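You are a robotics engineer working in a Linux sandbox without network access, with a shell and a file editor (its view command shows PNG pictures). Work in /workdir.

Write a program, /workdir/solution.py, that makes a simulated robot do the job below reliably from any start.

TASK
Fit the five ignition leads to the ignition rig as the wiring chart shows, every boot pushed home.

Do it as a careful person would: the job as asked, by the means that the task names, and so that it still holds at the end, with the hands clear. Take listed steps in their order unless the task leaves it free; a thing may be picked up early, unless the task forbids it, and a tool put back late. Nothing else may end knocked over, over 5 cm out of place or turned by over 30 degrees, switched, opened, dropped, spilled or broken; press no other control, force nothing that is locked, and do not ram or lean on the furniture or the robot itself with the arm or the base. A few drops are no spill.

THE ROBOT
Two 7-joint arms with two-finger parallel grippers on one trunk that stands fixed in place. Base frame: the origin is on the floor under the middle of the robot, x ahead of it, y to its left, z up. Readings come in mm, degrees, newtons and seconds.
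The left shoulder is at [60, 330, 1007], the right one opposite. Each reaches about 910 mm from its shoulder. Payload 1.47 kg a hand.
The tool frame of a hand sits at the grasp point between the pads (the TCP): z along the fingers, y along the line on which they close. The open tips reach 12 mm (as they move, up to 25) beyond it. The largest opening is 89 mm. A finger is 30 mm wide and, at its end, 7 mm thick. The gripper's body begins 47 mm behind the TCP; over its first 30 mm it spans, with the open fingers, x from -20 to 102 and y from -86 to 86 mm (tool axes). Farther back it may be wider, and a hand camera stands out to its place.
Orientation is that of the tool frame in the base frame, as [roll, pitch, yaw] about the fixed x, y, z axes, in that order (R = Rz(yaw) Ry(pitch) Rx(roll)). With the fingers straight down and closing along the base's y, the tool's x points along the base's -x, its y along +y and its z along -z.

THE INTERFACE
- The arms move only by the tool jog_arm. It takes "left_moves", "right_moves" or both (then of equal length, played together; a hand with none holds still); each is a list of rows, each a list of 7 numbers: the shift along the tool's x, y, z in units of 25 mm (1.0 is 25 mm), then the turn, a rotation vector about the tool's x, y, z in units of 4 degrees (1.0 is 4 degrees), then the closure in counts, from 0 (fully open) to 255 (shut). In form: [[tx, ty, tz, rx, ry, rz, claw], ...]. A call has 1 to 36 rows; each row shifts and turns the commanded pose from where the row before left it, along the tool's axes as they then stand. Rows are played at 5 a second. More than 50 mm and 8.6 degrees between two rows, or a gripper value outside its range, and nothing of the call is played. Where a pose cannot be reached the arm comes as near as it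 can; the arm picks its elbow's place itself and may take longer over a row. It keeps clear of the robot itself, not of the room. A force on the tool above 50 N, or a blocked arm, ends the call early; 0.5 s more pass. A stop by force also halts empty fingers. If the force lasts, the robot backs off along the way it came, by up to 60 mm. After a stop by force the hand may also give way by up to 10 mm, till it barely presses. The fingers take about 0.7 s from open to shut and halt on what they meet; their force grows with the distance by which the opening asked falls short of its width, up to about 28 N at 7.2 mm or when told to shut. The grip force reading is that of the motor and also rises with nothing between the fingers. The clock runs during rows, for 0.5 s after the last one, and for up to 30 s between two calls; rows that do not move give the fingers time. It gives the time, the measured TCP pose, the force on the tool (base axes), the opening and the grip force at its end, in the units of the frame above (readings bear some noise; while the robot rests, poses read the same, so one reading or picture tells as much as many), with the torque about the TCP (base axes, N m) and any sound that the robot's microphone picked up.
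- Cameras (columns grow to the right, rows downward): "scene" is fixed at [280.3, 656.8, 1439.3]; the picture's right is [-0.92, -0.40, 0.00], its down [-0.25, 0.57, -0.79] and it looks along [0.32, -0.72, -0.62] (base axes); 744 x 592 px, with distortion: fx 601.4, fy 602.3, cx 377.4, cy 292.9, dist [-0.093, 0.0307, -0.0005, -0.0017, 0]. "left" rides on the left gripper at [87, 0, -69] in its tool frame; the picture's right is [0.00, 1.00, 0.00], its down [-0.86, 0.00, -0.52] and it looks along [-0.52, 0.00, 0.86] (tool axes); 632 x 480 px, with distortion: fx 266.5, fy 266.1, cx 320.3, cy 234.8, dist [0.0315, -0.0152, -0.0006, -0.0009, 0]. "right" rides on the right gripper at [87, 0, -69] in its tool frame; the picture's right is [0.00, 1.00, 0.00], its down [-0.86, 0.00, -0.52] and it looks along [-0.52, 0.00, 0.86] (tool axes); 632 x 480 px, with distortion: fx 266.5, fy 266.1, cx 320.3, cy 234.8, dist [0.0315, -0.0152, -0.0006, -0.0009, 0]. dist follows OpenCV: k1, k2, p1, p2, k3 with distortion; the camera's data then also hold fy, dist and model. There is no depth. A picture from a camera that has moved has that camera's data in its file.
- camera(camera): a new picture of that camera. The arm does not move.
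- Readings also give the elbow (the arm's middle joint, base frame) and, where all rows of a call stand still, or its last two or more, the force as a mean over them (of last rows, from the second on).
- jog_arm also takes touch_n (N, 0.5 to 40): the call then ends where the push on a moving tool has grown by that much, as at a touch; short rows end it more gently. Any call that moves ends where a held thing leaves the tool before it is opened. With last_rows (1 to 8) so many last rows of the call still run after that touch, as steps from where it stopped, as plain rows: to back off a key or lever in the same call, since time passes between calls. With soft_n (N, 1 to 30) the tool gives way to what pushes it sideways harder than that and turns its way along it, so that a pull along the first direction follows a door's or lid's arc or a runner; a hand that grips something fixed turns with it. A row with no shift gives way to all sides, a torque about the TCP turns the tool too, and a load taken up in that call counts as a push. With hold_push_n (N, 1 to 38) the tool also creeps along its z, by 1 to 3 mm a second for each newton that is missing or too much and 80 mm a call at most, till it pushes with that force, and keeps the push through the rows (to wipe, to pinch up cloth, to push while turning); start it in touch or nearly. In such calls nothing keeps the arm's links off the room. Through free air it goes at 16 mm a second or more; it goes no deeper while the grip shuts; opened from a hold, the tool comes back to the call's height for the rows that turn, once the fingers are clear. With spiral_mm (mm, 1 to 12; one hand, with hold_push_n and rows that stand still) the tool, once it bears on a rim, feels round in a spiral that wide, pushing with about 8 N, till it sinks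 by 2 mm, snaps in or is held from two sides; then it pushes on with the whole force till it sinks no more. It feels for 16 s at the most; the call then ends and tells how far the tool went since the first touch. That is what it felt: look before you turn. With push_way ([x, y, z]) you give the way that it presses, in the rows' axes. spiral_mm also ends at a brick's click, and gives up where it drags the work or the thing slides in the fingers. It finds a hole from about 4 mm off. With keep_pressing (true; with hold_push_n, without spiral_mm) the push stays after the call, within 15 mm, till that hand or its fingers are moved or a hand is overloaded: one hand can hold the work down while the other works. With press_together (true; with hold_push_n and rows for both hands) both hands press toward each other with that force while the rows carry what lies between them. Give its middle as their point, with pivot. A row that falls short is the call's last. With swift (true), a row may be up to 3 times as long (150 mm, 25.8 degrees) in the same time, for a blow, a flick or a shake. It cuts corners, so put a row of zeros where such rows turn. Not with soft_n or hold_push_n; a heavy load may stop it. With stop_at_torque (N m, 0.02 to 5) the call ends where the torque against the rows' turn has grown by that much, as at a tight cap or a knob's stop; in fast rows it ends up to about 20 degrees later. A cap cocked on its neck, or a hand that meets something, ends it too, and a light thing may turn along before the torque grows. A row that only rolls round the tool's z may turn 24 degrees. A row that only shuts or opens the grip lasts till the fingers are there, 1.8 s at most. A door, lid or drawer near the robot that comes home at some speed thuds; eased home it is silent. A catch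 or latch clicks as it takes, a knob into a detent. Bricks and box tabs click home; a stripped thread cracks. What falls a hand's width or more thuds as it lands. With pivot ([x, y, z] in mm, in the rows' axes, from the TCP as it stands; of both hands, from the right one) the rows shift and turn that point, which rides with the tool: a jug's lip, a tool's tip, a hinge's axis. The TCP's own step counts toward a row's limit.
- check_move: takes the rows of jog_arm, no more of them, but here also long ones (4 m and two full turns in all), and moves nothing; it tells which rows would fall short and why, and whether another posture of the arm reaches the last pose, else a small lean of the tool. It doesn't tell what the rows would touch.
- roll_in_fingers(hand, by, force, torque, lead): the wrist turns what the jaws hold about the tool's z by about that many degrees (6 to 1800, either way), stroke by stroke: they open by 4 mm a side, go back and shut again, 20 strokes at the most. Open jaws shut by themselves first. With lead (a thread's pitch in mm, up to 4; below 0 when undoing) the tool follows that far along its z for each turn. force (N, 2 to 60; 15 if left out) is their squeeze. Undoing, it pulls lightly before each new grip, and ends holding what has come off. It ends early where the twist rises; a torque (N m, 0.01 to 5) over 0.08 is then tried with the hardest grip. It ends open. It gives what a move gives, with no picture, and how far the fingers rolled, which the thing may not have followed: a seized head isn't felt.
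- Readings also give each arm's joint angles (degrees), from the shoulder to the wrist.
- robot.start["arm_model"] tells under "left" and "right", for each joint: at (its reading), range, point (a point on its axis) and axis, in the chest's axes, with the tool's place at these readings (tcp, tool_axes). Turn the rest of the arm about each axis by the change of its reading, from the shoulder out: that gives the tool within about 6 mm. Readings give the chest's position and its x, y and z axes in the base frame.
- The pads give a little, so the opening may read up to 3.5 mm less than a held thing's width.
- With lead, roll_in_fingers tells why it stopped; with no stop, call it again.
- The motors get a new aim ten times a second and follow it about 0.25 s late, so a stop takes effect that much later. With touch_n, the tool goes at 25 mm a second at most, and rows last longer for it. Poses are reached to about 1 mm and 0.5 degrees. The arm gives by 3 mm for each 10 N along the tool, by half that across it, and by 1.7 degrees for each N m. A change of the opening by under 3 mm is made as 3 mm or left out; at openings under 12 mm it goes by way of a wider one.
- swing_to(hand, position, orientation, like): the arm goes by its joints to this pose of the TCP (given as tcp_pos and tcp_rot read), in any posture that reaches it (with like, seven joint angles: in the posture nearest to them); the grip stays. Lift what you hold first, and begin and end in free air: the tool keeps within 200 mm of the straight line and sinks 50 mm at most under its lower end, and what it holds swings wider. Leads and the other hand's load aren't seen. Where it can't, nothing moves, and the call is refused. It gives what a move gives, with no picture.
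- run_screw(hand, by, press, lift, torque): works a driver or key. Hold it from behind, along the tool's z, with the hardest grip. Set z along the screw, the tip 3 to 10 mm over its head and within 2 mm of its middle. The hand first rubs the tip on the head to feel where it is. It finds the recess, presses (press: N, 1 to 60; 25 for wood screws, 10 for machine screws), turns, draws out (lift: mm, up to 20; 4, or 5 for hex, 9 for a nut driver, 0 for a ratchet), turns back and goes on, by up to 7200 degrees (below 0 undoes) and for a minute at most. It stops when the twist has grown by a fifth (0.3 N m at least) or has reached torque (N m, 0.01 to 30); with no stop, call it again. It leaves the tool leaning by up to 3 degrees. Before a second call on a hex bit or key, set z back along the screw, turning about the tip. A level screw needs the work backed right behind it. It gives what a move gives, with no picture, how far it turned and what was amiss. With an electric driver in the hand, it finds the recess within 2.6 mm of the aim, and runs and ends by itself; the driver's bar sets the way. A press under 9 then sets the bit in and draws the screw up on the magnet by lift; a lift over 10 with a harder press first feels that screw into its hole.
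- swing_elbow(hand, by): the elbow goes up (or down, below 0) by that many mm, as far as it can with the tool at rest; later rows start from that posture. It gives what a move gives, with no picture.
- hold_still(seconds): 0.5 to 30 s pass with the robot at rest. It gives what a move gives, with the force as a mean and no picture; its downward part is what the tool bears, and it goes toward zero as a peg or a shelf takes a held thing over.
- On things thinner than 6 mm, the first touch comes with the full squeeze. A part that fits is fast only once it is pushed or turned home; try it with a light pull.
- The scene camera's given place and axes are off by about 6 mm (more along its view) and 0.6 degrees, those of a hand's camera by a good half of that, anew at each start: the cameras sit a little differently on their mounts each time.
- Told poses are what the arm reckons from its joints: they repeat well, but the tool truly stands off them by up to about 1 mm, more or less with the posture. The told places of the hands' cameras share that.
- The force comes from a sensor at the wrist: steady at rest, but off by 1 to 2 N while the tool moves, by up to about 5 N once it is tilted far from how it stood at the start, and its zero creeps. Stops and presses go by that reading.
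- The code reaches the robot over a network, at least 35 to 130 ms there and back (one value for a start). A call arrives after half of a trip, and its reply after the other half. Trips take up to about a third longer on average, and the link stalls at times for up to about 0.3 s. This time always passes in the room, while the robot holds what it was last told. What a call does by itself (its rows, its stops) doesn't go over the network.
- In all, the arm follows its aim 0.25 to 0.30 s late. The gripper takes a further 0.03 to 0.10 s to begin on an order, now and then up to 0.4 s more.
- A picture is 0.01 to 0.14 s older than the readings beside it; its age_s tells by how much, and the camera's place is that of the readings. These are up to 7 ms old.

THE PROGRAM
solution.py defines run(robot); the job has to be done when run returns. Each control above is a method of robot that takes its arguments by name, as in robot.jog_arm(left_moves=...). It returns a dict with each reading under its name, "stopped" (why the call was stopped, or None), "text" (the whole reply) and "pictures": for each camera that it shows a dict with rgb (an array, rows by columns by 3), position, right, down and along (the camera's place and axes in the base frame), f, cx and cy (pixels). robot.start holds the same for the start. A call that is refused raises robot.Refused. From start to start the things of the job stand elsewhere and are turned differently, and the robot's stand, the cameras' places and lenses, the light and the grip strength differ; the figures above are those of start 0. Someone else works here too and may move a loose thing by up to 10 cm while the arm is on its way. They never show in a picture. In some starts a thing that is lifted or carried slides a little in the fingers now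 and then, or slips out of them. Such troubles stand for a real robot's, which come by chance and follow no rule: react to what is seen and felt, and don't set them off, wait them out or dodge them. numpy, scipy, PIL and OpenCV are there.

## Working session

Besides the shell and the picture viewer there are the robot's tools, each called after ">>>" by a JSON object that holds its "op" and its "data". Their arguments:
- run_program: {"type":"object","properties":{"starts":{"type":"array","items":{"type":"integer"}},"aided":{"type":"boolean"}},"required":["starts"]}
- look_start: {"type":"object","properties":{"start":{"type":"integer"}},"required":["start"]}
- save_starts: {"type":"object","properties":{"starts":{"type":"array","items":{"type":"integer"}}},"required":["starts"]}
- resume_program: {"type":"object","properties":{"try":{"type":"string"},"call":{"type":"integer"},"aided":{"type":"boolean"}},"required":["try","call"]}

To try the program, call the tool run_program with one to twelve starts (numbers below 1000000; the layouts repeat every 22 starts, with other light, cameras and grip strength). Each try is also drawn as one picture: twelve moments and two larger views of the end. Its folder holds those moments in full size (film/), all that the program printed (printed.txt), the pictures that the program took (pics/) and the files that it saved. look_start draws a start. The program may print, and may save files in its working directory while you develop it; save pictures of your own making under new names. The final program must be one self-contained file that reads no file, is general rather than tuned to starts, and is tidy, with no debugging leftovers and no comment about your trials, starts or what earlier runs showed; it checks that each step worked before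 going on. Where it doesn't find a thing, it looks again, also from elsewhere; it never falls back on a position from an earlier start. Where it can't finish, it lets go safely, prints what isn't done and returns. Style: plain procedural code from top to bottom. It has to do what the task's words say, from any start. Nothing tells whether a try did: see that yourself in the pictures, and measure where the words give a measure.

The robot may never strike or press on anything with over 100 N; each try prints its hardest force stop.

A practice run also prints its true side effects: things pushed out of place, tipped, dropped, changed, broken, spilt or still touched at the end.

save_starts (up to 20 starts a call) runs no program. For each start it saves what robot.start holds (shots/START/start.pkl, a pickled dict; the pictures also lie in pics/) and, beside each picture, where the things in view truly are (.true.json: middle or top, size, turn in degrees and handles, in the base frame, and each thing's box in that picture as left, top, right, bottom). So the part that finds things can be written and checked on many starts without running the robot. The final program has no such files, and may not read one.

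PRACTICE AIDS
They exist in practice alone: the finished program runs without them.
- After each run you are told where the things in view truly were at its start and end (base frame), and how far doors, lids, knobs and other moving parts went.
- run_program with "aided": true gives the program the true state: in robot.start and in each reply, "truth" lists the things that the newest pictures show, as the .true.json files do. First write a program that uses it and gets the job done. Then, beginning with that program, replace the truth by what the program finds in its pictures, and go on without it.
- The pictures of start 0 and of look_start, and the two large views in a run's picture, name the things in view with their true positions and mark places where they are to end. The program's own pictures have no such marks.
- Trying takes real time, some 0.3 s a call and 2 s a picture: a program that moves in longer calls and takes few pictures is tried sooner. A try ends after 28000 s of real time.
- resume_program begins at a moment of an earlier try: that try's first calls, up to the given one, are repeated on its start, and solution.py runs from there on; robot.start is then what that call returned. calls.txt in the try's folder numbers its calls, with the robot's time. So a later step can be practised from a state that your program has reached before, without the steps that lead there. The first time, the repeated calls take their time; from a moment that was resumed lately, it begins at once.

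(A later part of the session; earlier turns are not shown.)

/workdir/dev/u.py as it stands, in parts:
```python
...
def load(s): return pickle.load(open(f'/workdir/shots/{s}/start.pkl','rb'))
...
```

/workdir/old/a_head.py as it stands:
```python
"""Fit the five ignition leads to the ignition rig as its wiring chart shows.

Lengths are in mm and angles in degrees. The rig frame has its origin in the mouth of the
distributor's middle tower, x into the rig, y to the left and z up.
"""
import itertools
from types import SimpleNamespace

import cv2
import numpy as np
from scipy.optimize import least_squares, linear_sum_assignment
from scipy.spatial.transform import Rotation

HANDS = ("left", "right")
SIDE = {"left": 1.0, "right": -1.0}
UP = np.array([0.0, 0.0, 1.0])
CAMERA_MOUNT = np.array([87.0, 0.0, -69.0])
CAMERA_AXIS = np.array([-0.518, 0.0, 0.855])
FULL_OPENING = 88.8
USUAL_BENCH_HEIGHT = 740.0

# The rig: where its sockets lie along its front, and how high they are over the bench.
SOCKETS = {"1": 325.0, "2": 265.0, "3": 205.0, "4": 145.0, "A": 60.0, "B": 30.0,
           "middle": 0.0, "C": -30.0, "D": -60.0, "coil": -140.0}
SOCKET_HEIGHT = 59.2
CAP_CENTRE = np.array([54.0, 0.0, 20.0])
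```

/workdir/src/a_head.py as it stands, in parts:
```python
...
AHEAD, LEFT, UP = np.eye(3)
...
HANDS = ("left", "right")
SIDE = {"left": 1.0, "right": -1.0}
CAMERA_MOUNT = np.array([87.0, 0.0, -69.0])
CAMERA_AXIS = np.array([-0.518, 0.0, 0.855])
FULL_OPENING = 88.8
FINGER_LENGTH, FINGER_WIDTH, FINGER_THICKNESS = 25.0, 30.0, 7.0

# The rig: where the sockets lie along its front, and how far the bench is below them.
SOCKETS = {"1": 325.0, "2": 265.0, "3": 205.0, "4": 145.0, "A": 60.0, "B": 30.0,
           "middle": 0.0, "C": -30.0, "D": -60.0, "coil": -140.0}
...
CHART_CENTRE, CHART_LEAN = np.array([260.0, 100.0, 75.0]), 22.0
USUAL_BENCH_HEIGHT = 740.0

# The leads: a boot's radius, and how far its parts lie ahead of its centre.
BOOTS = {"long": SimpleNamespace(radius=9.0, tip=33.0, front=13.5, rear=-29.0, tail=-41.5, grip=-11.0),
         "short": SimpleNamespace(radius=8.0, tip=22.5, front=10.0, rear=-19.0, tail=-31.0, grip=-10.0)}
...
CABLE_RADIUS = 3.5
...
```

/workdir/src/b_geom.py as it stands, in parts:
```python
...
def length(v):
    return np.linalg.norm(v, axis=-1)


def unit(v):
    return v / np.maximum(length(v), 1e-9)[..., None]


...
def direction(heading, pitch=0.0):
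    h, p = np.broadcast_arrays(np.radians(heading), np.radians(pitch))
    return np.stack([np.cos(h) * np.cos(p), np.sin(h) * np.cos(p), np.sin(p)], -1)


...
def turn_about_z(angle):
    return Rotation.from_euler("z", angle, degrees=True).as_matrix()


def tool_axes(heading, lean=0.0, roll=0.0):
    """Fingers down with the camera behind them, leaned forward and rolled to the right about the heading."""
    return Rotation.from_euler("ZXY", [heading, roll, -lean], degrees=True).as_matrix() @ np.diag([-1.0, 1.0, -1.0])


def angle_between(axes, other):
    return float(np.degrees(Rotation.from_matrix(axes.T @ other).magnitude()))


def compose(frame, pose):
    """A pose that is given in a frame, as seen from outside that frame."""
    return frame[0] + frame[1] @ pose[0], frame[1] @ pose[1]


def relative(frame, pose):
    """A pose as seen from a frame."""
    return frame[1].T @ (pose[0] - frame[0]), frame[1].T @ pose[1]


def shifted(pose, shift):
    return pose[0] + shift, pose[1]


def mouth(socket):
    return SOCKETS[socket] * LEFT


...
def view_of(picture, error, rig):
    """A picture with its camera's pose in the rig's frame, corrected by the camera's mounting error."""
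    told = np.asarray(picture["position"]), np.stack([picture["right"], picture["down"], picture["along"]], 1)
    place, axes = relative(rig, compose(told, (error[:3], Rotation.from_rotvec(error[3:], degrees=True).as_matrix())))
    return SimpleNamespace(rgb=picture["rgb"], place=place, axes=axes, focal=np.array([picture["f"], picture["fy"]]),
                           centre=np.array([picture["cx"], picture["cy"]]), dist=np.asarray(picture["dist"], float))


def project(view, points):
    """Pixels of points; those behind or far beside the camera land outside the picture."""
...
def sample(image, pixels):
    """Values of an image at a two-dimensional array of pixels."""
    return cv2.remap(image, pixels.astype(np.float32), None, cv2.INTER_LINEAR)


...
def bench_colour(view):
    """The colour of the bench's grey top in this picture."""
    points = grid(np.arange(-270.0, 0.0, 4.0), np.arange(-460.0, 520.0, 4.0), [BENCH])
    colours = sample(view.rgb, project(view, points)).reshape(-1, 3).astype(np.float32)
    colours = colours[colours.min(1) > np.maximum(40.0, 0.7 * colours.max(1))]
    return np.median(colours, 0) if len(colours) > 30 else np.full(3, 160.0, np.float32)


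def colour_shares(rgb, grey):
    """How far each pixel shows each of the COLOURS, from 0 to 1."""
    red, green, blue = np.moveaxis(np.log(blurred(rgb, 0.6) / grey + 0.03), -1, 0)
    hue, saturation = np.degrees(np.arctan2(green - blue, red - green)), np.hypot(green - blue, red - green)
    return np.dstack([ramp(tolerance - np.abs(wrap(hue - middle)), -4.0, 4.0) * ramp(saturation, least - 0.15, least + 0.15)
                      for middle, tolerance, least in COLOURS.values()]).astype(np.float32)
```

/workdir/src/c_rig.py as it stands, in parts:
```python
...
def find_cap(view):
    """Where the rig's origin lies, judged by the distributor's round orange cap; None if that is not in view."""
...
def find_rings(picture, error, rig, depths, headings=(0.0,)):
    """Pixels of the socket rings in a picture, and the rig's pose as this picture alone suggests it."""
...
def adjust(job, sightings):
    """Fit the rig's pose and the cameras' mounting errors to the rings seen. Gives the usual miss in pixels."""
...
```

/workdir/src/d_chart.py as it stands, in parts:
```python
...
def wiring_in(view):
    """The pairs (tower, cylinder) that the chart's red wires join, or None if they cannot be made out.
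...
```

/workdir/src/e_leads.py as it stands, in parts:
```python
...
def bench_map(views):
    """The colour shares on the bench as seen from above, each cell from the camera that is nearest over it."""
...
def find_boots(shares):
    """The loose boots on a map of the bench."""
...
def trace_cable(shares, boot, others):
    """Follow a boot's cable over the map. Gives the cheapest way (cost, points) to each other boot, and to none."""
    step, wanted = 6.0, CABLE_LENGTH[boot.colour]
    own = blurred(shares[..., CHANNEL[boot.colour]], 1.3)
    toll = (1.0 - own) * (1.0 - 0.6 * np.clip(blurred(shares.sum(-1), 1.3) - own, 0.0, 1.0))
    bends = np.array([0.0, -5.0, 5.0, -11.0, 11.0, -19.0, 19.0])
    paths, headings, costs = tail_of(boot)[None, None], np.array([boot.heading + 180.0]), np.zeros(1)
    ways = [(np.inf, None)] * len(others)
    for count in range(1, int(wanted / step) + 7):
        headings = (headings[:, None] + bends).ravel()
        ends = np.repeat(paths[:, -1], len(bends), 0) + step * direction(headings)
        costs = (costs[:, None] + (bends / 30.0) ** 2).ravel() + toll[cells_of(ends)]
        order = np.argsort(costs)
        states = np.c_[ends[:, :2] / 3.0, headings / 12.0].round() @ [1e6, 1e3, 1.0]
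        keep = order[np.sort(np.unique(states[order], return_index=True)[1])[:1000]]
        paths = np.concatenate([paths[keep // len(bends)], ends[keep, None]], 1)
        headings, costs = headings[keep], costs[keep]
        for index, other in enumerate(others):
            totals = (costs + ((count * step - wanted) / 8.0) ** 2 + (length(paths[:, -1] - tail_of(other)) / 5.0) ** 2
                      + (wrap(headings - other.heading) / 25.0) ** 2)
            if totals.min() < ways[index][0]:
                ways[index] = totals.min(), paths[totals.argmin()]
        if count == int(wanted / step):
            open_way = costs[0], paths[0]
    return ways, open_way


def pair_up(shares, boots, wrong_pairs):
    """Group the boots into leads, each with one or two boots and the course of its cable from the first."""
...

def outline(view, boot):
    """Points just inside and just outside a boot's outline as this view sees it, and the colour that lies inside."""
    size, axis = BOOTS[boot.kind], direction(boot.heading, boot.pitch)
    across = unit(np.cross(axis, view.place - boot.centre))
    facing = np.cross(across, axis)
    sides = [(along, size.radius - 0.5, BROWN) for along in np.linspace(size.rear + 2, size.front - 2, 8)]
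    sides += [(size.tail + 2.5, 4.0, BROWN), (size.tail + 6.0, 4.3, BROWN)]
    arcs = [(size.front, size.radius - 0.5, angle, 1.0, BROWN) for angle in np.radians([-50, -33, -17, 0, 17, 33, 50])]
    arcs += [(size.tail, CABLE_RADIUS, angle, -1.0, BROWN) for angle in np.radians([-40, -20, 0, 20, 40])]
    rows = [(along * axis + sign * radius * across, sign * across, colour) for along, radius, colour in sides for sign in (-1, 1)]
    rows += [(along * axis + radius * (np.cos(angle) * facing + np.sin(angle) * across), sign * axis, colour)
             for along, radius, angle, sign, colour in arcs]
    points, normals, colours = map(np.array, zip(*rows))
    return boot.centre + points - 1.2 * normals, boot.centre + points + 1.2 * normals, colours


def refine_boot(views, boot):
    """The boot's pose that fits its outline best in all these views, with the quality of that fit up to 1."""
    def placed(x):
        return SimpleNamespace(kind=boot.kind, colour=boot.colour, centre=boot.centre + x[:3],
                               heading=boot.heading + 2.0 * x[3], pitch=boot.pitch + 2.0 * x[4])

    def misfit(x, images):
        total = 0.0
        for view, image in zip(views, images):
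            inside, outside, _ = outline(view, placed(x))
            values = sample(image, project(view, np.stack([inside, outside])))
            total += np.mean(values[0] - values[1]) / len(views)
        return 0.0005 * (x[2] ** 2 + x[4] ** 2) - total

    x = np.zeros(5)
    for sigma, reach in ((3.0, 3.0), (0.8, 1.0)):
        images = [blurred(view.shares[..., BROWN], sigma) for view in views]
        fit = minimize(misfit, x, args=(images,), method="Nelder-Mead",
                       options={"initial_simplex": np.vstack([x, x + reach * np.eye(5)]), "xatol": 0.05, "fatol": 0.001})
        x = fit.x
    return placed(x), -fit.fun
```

View /workdir/v/m3.png

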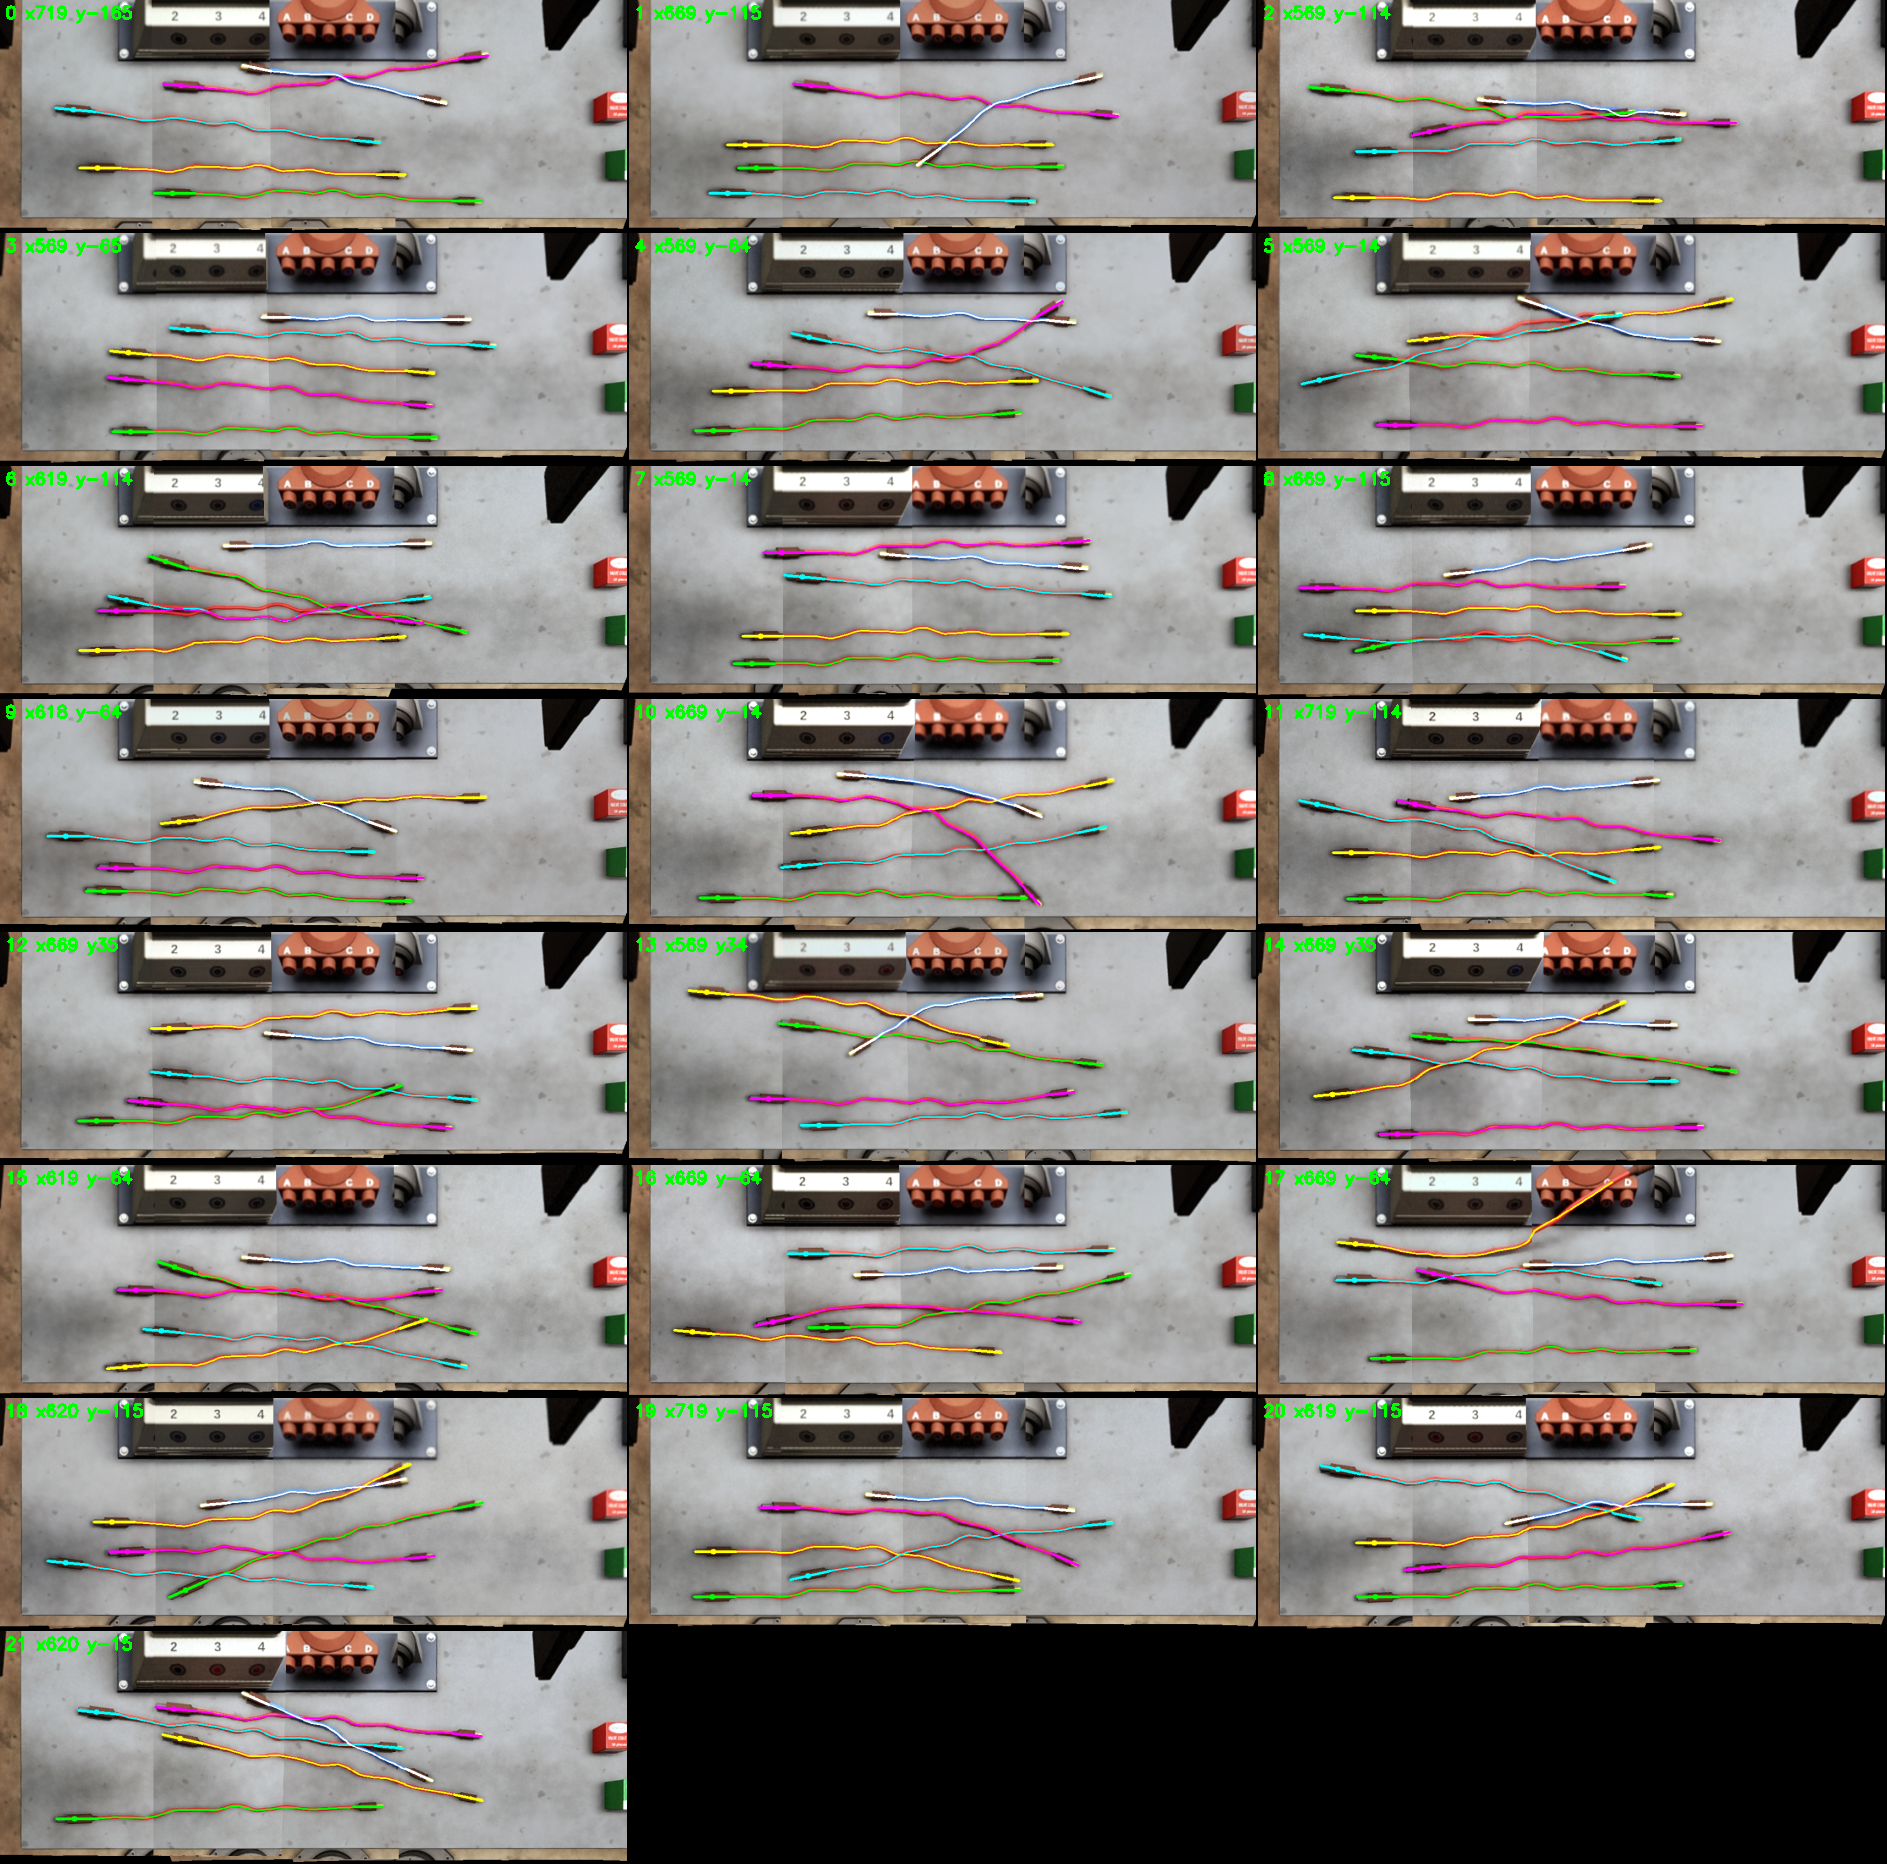

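```bash
cd /workdir && python - <<'EOF'
import pickle,glob
s=pickle.load(open(sorted(glob.glob('shots/*/start.pkl'))[0],'rb'))
for h in ('left','right'):
    m=s['arm_model'][h]
    print(h,[ (j['at'],j['range']) for j in m['joints']] if 'joints' in m else m)
EOF
cat dev/e6.py; head -c 1500 runs/012_start47/log.txt
```

```text
left {'at': [52.37, -9.99, -23.12, 115.55, -3.87, 73.45, -149.06], 'range': [[-175.0, 175.0], [-116.0, 118.0], [-175.0, 175.0], [-3.0, 181.0], [-175.0, 175.0], [-95.0, 178.0], [-175.0, 175.0]], 'point': [[60.0, 330.0, 0.0], [60.0, 330.0, 0.0], [29.0, 370.3, 288.6], [74.3, 345.2, 296.9], [378.4, 171.0, 274.9], [378.4, 171.0, 274.9], [444.0, 131.7, 178.3]], 'axis': [[0.0, 0.0, -1.0], [0.792, 0.6105, 0.0], [0.1059, -0.1374, -0.9848], [0.4923, 0.8678, -0.0681], [-0.8251, 0.4902, 0.2808], [0.5099, 0.8602, -0.0033], [-0.0019, 0.005, 1.0]], 'slides': [False, False, False, False, False, False, False], 'tcp': [444.2, 131.0, 28.5], 'tool_axes': [[-1.0, -0.0049, -0.0018], [-0.0049, 1.0, -0.005], [0.0019, -0.005, -1.0]]}
right {'at': [75.98, -40.28, -41.24, 118.99, -25.27, 93.07, -139.2], 'range': [[-175.0, 175.0], [-116.0, 118.0], [-175.0, 175.0], [-3.0, 181.0], [-175.0, 175.0], [-95.0, 178.0], [-175.0, 175.0]], 'point': [[60.0, -330.0, 0.0], [60.0, -330.0, 0.0], [14.1, -513.8, 223.5], [55.0, -493.0, 249.0], [332.9, -297.5, 338.0], [332.9, -297.5, 338.0], [390.6, -247.9, 241.2]], 'axis': [[0.0, 0.0, 1.0], [-0.9702, 0.2422, 0.0], [-0.1566, -0.6273, 0.7629], [-0.6077, 0.6701, 0.4262], [0.7569, 0.6512, 0.0555], [-0.6522, 0.7581, 0.0], [0.0015, 0.0012, -1.0]], 'slides': [False, False, False, False, False, False, False], 'tcp': [390.8, -247.7, 91.4], 'tool_axes': [[-1.0, 0.0017, -0.0015], [0.0017, 1.0, 0.0012], [0.0015, 0.0012, -1.0]]}

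class Stuck(Exception): pass
def things(job,cam):
    reply=job.robot.camera(camera=cam); keep(job,cam,reply)
    t=reply['truth']; return t['things'] if isinstance(t,dict) else t
def near(job,cam,c):
    return min([b for b in things(job,cam) if 'boot' in b['name']],key=lambda b:np.linalg.norm(np.array(b['centre'])-c))
def run(robot):
    job=SimpleNamespace(robot=robot,reading=robot.start,opening={h:FULL_OPENING for h in HANDS},camera_error={h:np.zeros(6) for h in HANDS},rig=None)
    job.aim={h:measured_pose(job,h) for h in HANDS}
    move(job,{'left':(np.array([420.,330,950]),tool_axes(0)),'right':(np.array([420.,-300,950]),tool_axes(0))})
    r=robot.check_move(left_moves=rows_between(job.aim['left'],(np.array([800.,-200,816]),tool_axes(0)),[0,1],0)); log({k:v for k,v in r.items() if k!='pictures' and k!='truth'})
    for hand,c,tests in (('right',[366,-231,747],[(0,0,0),(15,0,0),(0,12,0),(0,20,0),(0,28,0),(15,15,0),(0,0,70)]),('right',[307,-239,747],[(0,0,0),(15,0,0)]),('left',[319,298,748],[(0,0,0),(15,0,0),(0,20,0)]),('left',[413,305,748],[(25,0,0),(0,28,0)])):
        c=np.array(c,float); side=SIDE[hand]
        move(job,{hand:(c+110*UP,tool_axes(90*side))},rest=1)
        for lean,roll,back in tests:
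            b=near(job,hand,c); c=np.array(b['centre'],float); h=(b['yaw']+90)%180-(0 if side>0 else 180)
            r=b['size'][0]/2; ax=tool_axes(h,lean,-side*roll)
            job.opening[hand]=2*r+8
            g=c-(9+back)*heading_vector(h); g[2]=739+(r if not back else 3.5)
            corners=np.array([[x,y,25] for x in(-9,9) for y in (-r-11,r+11)])@ax.T
            depth=(g[2]-739+corners[:,2].min())/ax[2,2]
            tcp=g-depth*ax[:,2]
            log('TEST',hand,lean,roll,back,'depth',round(depth,1),b['centre'],b['yaw'],b['tilt'],'wrist dir',(-ax[:,2]).round(2))
            move(job,{hand:(tcp-50*ax[:,2],ax)}); move(job,{hand:(tcp-5*ax[:,2],ax)},step=15)
            move(job,{hand:(tcp+4*ax[:,2],ax)},step=1.0,touch_n=2.5)
            p,_=measured_pose(job,hand); log('  touch at',((p-tcp)@ax[:,2]).round(1))
            job.opening[hand]=0; move(job,{hand:(p-1.0*ax[:,2],ax)},rest=3)
            move(job,{hand:(job.aim[hand][0]+40*UP,ax)},step=15,rest=2)
            b=near(job,hand,c+40*UP); p,a=measured_pose(job,hand)
            log('  HELD w',job.reading[hand+'_width'],'in tool',((np.array(b['centre'])-p)@a).round(1),'tilt',b['tilt'],'yaw',b['yaw'])
            move(job,{hand:(job.aim[hand][0]-39*UP,ax)},step=15)
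            job.opening[hand]=2*r+8; move(job,{hand:job.aim[hand]},rest=2)
            move(job,{hand:(c+110*UP,tool_axes(90*side))},rest=1)
   move 2.4 l [419.9, 330.9, 949.6] [179.9, -0.1, 180.0] off 1.0 F [-0.3, -0.2, -0.2] w 88.8 j7 -161.6  
   move 2.4 r [420.5, -300.1, 949.7] [180.0, -0.1, 179.9] off 0.6 F [0.1, 0.0, -0.3] w 88.8 j7 -147.8  
{'stopped': None, 'text': 'left hand would fall short: row 1 (row 1: the arm is stretched; short by 212.0 mm and 0.0 degrees; no clear posture reaches the last pose from here)', 'left hand would fall short': 'row 1 (row 1: the arm is stretched; short by 212.0 mm and 0.0 degrees; no clear posture reaches the last pose from here)'}
   move 6.2 r [366.5, -231.5, 856.4] [179.7, 0.0, 90.1] off 0.9 F [0.0, 0.0, -0.5] w 88.8 j7 -57.2  
   snap 1 right ['near', 'run', '<module>']
TEST right 0 0 0 depth 17.0 [366.0, -231.0, 747.0] -5.0 90 wrist dir [-0. -0.  1.]
   move 7.8 r [366.5, -222.3, 813.3] [-179.9, 0.2, 85.0] off 0.8 F [0.0, 0.1, -0.2] w 23.7 j7 -54.5  
   move 9.5 r [367.0, -222.3, 768.1] [-179.9, 0.3, 85.0] off 1.0 F [0.0, 0.2, -0.3] w 23.7 j7 -63.2  
   move 11.3 r [367.0, -222.5, 765.2] [-179.9, 0.2, 84.9] off 5.2 F [0.1, -0.1, 0.9] w 23.7 j7 -64.2 stopped in row 6 (right hand): the force on the tool changed by as much as was asked; the commanded pose now lies on the row's line, as far  
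  touch at -1.2
   move 12.8 r [366.6, -222.0, 766.4] [179.8, -0.4, 84.9] off 0.7 F [0.1, 0.7, -0.5] w 14.7 j7 -64.7  
   move 14.9 r [366.6, -222.2, 806.0] [-179.9, -0.3, 84.9] off 0.4 F [0.2, 0.5, -0.5] w 14.7 j7 -56.2  
   snap 2 right ['near', 'run', '<module>']
  HELD w 14.7 in 
```

```bash
cd /workdir && python - <<'EOF'
p='/workdir/src/a_head.py'
s=open(p).read()
s=s.replace("""FINGER_LENGTH, FINGER_WIDTH, FINGER_THICKNESS = 25.0, 30.0, 7.0
""","""FINGER_LENGTH, FINGER_WIDTH, FINGER_THICKNESS = 25.0, 30.0, 7.0
SHOULDER = np.array([60.0, 330.0, 1007.0])
WRIST_BEHIND, WRIST_OFFSET, WRIST_REACH = 247.0, 76.0, 649.0
""")
s=s.replace("""USUAL_BENCH_HEIGHT = 740.0
""","""RIG_BOXES = [([0, -180, -60], [140, 385, -52]), ([0, 115, -60], [140, 355, 26]), ([20, 115, -60], [140, 355, 54]),
             ([0, -72, -60], [140, 72, 28]), ([0, -170, -60], [140, -110, 31])]
FIRST_GUESS = np.array([640.0, -65.0, 798.0])
CARRY_HEIGHT, TRAVEL_HEIGHT = 45.0, 110.0
""")
s=s.replace('''class Stuck(Exception):
    """The job cannot be carried on."""
''','''class Setback(Exception):
    """A step did not work, but another try may."""


class Stuck(Exception):
    """The job cannot be carried on."""
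''')
open(p,'w').write(s)
p='/workdir/src/e_leads.py'
s=open(p).read()
s=s.replace("keep = order[","best = order[").replace("paths[keep // len(bends)], ends[keep, None]","paths[best // len(bends)], ends[best, None]").replace("headings[keep], costs[keep]","headings[best], costs[best]")
old=s[s.index("def outline"):s.index("def refine_boot")]
new='''def outline(view, boot):
    """Points just inside and just outside the outline of a boot's brown rubber, as this view sees it."""
    size, axis = BOOTS[boot.kind], direction(boot.heading, boot.pitch)
    across = unit(np.cross(axis, view.place - boot.centre))
    facing = np.cross(across, axis)
    sides = [(along, size.radius - 0.5) for along in np.linspace(size.rear + 2, size.front - 2, 8)]
    sides += [(size.tail + 2.5, 4.0), (size.tail + 6.0, 4.3)]
    arcs = [(size.front, size.radius - 0.5, angle, 1.0) for angle in np.radians([-50, -33, -17, 0, 17, 33, 50])]
    arcs += [(size.tail, CABLE_RADIUS, angle, -1.0) for angle in np.radians([-40, -20, 0, 20, 40])]
    rows = [(along * axis + sign * radius * across, sign * across) for along, radius in sides for sign in (-1, 1)]
    rows += [(along * axis + radius * (np.cos(angle) * facing + np.sin(angle) * across), sign * axis)
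             for along, radius, angle, sign in arcs]
    points, normals = map(np.array, zip(*rows))
    return boot.centre + np.stack([points - 1.2 * normals, points + 1.2 * normals])


'''
s=s.replace(old,new)
s=s.replace("""            inside, outside, _ = outline(view, placed(x))
            values = sample(image, project(view, np.stack([inside, outside])))
            total += np.mean(values[0] - values[1]) / len(views)
""","""            inside, outside = sample(image, project(view, outline(view, placed(x))))
            total += np.mean(inside - outside) / len(views)
""")
open(p,'w').write(s)
EOF
cat > src/f_move.py <<'EOF'


# ---------------------------------------------------------------- moving the arms

def pose_of(job, hand):
    rotation = Rotation.from_euler("xyz", job.reading[hand + "_tcp_rot"], degrees=True)
    return relative(job.rig, (np.array(job.reading[hand + "_tcp_pos"], float), rotation.as_matrix()))


def force_on(job, hand):
    return job.rig[1].T @ np.array(job.reading[hand + "_contact_force"], float)


def rows_between(start, goal, shares, opening):
    """Rows that lead along a straight line from one pose to another, one row between two shares."""
    turn = Rotation.from_matrix(start[1].T @ goal[1]).as_rotvec()
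    claw = 255.0 * (1.0 - opening / FULL_OPENING)
    rows = []
    for a, b in zip(shares[:-1], shares[1:]):
        shift = (start[1] @ Rotation.from_rotvec(turn * a).as_matrix()).T @ (goal[0] - start[0]) * (b - a)
        rows.append([float(v) for v in (*shift / 25.0, *np.degrees(turn) * (b - a) / 4.0, claw)])
    return rows


def play(job, rows, **options):
    """Play rows for one hand or both. True if nothing stopped them; a Setback if a hand lost what it held."""
    for first in range(0, max(map(len, rows.values())), 36):
        job.reading = job.robot.jog_arm(**{hand + "_moves": rows[hand][first:first + 36] for hand in rows}, **options)
        trace(job, rows, options)  #DEV
        lost = [hand for hand, grasp in job.held.items() if job.reading[hand + "_width"] < 0.6 * grasp.radius]
        for hand in lost:
            del job.held[hand]
        if lost:
            raise Setback(f"the lead slipped out of the {lost[0]} hand")
        if job.reading["stopped"]:
            return False
    return True


def try_move(job, goals, step=45.0, rest=0, **options):
    """Move hands together, each straight to its goal. True if they got there."""
    starts = {hand: pose_of(job, hand) for hand in goals}
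    count = max(max(length(goals[hand][0] - place) / step, angle_between(axes, goals[hand][1]) / 8.0)
                for hand, (place, axes) in starts.items())
    weights = np.r_[0.4, np.ones(int(np.ceil(count))), 0.4] if count > 1 else np.ones(1)
    shares = np.r_[0.0, np.cumsum(weights) / weights.sum(), np.ones(rest)]
    rows = {hand: rows_between(starts[hand], goals[hand], shares, job.opening[hand]) for hand in goals}
    return play(job, rows, **options) and all(
        length(pose_of(job, hand)[0] - place) < 8.0 and angle_between(pose_of(job, hand)[1], axes) < 4.0
        for hand, (place, axes) in goals.items())


def move(job, goals, **options):
    if not try_move(job, goals, **options):
        raise Setback(job.reading["stopped"] or "an arm fell short of its goal")


def nudge(job, hand, shift, **options):
    return try_move(job, {hand: shifted(pose_of(job, hand), shift)}, **options)


def set_opening(job, hand, opening):
    job.opening[hand] = opening
    nudge(job, hand, np.zeros(3), rest=1)


def rise(job, hand):
    """Draw an empty hand back along its fingers until it is above the rig, and open it."""
    place, axes = pose_of(job, hand)
    if place[2] < TRAVEL_HEIGHT - 10.0:
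        nudge(job, hand, -25.0 * axes[:, 2], step=15.0)
        nudge(job, hand, max(TRAVEL_HEIGHT - pose_of(job, hand)[0][2], 0.0) * UP)
    job.opening[hand] = FULL_OPENING


def look(job, hand):
    view = view_of(take_picture(job, hand), job.camera_error[hand], job.rig)
    view.shares = colour_shares(view.rgb, bench_colour(view))
    return view


def take_picture(job, hand):
    return keep(job, hand, job.robot.camera(camera=hand))  #DEV
    return job.robot.camera(camera=hand)["pictures"][hand]


def pose_looking_at(target, axes, distance):
    """The tool pose whose camera has the target in the middle of its picture."""
    return target - axes @ (CAMERA_MOUNT + distance * CAMERA_AXIS), axes


def pose_over(y, x=-200.0):
    """The tool pose whose camera looks down on the bench from high over this spot."""
    axes = tool_axes(0.0, -8.0)
    return np.array([x, y, 271.0]) - axes @ CAMERA_MOUNT, axes


def resting_pose(hand):
    return pose_over(100.0 + 330.0 * SIDE[hand])
EOF
cat > src/g_setup.py <<'EOF'


# ---------------------------------------------------------------- getting to know the place

def find_rig(job):
    """Find the distributor from above and make sure of it by the rings of its towers."""
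    move(job, {"left": (np.array([-220.0, 445.0, 222.0]), tool_axes(0.0))})
    for x, y in ((-120.0, -5.0), (-80.0, -185.0), (-80.0, 145.0), (0.0, -35.0), (-200.0, -35.0)):
        try_move(job, {"right": (np.array([x, y, 232.0]), tool_axes(0.0, 20.0))}, rest=1)
        origin = find_cap(look(job, "right"))
        if origin is None:
            continue
        try_move(job, {"right": pose_looking_at(origin + mouth("C"), tool_axes(0.0, 22.0), 205.0)}, rest=2)
        picture = take_picture(job, "right")
        rings, rig = find_rings(picture, job.camera_error["right"], compose(job.rig, (origin, np.eye(3))),
                                np.arange(-20.0, 21.0, 2.5), np.arange(-9.0, 10.0, 3.0))
        log('guess', origin, rig[0], list(rings))  #DEV
        if len(rings) >= 4:
            job.rig = rig
            return [("right", picture, rings)]
    raise Stuck("the ignition rig was not found")


def calibrate(job, sightings):
    """Look at the sockets from several sides with each hand; this places the rig and the cameras exactly."""
    for hand, along in (("right", -30.0), ("left", 235.0)):
        side, good = SIDE[hand], 0
        for heading, lean, roll, distance in ((0, 12, 25, 195), (0, 38, 0, 150), (25, 25, 0, 165), (0, 12, -22, 200),
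                                              (0, 8, 0, 185), (12, 30, 15, 180), (0, 25, -12, 180), (0, 20, 0, 175)):
            axes = tool_axes(side * heading, lean, side * roll)
            try_move(job, {hand: pose_looking_at(along * LEFT, axes, distance)}, rest=2)
            picture = take_picture(job, hand)
            rings, _ = find_rings(picture, job.camera_error[hand], job.rig, np.arange(-12.0, 13.0, 2.0))
            if len(rings) >= 3:
                sightings.append((hand, picture, rings))
                good += 1
                miss = adjust(job, sightings)
                log(hand, list(rings), round(miss, 2), job.rig[0].round(1), job.camera_error[hand].round(2))  #DEV
                if good >= 5 and miss < 0.6:
                    break
        try_move(job, {hand: resting_pose(hand)})
        if good < 3:
            raise Stuck(f"the {hand} hand's camera does not see the rig's sockets")


def read_chart(job):
    """The pairs (tower, cylinder) that the red leads are to join."""
    for x, y, z, lean in ((40, 110, 200, 45), (10, 20, 200, 50), (10, 160, 220, 45), (-40, 80, 180, 55), (60, 60, 230, 35)):
        try_move(job, {"right": (np.array([x, y, z], float), tool_axes(0.0, lean))}, rest=1)
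        wiring = wiring_in(look(job, "right"))
        if wiring:
            return wiring
    raise Stuck("the wiring chart could not be read")


def survey(job, x=-200.0):
    """Look over the whole bench. Gives its map and the loose leads on it."""
    views = []
    for hand in HANDS:
        rise(job, hand)
    for places in ({"left": 210.0, "right": -230.0}, {"left": 430.0, "right": -10.0}):
        try_move(job, {hand: pose_over(y, x) for hand, y in places.items()}, rest=1)
        views += [look(job, hand) for hand in HANDS]
    try_move(job, {"right": resting_pose("right")})
    shares = bench_map(views)
    return shares, pair_up(shares, find_boots(shares), job.wrong_pairs)
EOF
cat > src/z_dev.py <<'EOF'


def log(*a):
    with open('log.txt', 'a') as f:
        with np.printoptions(precision=1, suppress=True, linewidth=200):
            print(*a, file=f)


def callers(depth, count=4):
    import sys
    f = sys._getframe(depth); names = []
    while f is not None and len(names) < count:
        if f.f_code.co_name not in ('play', 'try_move', 'move', 'nudge', '<module>', '<listcomp>', 'take_picture', 'look'):
            names.append(f.f_code.co_name)
        f = f.f_back
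    return names


def trace(job, rows, options):
    r = job.reading
    job.calls = getattr(job, 'calls', 0) + 1
    extra = [l[:200] for l in r['text'].split('\n') if not l.startswith(('t:', 'left_', 'right_', 'chest', 'stopped'))]
    parts = []
    for hand in rows:
        p, a = pose_of(job, hand)
        e = Rotation.from_matrix(a @ np.diag([-1., 1, -1])).as_euler('ZXY', degrees=True)
        parts += [hand[0].upper(), p, np.array([e[0], -e[2], e[1]]), 'F', force_on(job, hand), 'w', r[hand + '_width']]
    log('  #%d' % job.calls, r['t'], callers(2, 1)[0], *parts, (r['stopped'] or '')[:110], extra or '')


def keep(job, hand, reply):
    import pickle
    job.count = getattr(job, 'count', 0) + 1
    job.calls = getattr(job, 'calls', 0) + 1
    names = callers(2)
    p = dict(reply['pictures'][hand]); p['rgb'] = cv2.imencode('.png', p['rgb'])[1]
    pickle.dump(dict(cam=hand, picture=p, truth=reply.get('truth'), reading={k: v for k, v in job.reading.items() if k not in ('pictures', 'truth')},
                     error=job.camera_error[hand], rig=job.rig, held=dict(job.held), seated=sorted(job.seated),
                     tag=' '.join(names)), open('snap%03d.pkl' % job.count, 'wb'))
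    log('  #%d snap' % job.calls, job.count, hand, names[:2])
    job.truth = reply.get('truth')
    return reply['pictures'][hand]


def true_boot(job, near):
    t = job.truth
    if not t:
        return None
    t = t['things'] if isinstance(t, dict) else t
    boots = [dict(b, c=relative(job.rig, (np.array(b['centre'], float), np.eye(3)))[0]) for b in t if 'boot' in b['name']]
    return min(boots, key=lambda b: length(b['c'] - near)) if boots else None


def log_truth(job, tag, boot):
    b = true_boot(job, boot.centre)
    if b:
        log('   TRUTH', tag, boot.kind, 'est', boot.centre, round(boot.heading, 1), round(boot.pitch, 1), 'err(along,across,z)',
            (boot.centre - b['c']) @ turn_about_z(boot.heading), 'yaw', b['yaw'], 'tilt', b['tilt'])


def log_held(job, hand, tag):
    take_picture(job, hand)
    place, axes = pose_of(job, hand)
    g = job.held[hand]
    b = true_boot(job, place + axes @ g.offset)
    if b:
        log('   HELD', tag, hand, 'assumed', g.offset, g.lean, 'true-assumed', (b['c'] - place) @ axes - g.offset, 'yaw', b['yaw'], 'tilt', b['tilt'])
EOF
sed -i 's/^def keep_picture.*/def log_truth(*a,**k): pass/' dev/lib.py
```

```text
(no output)
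```

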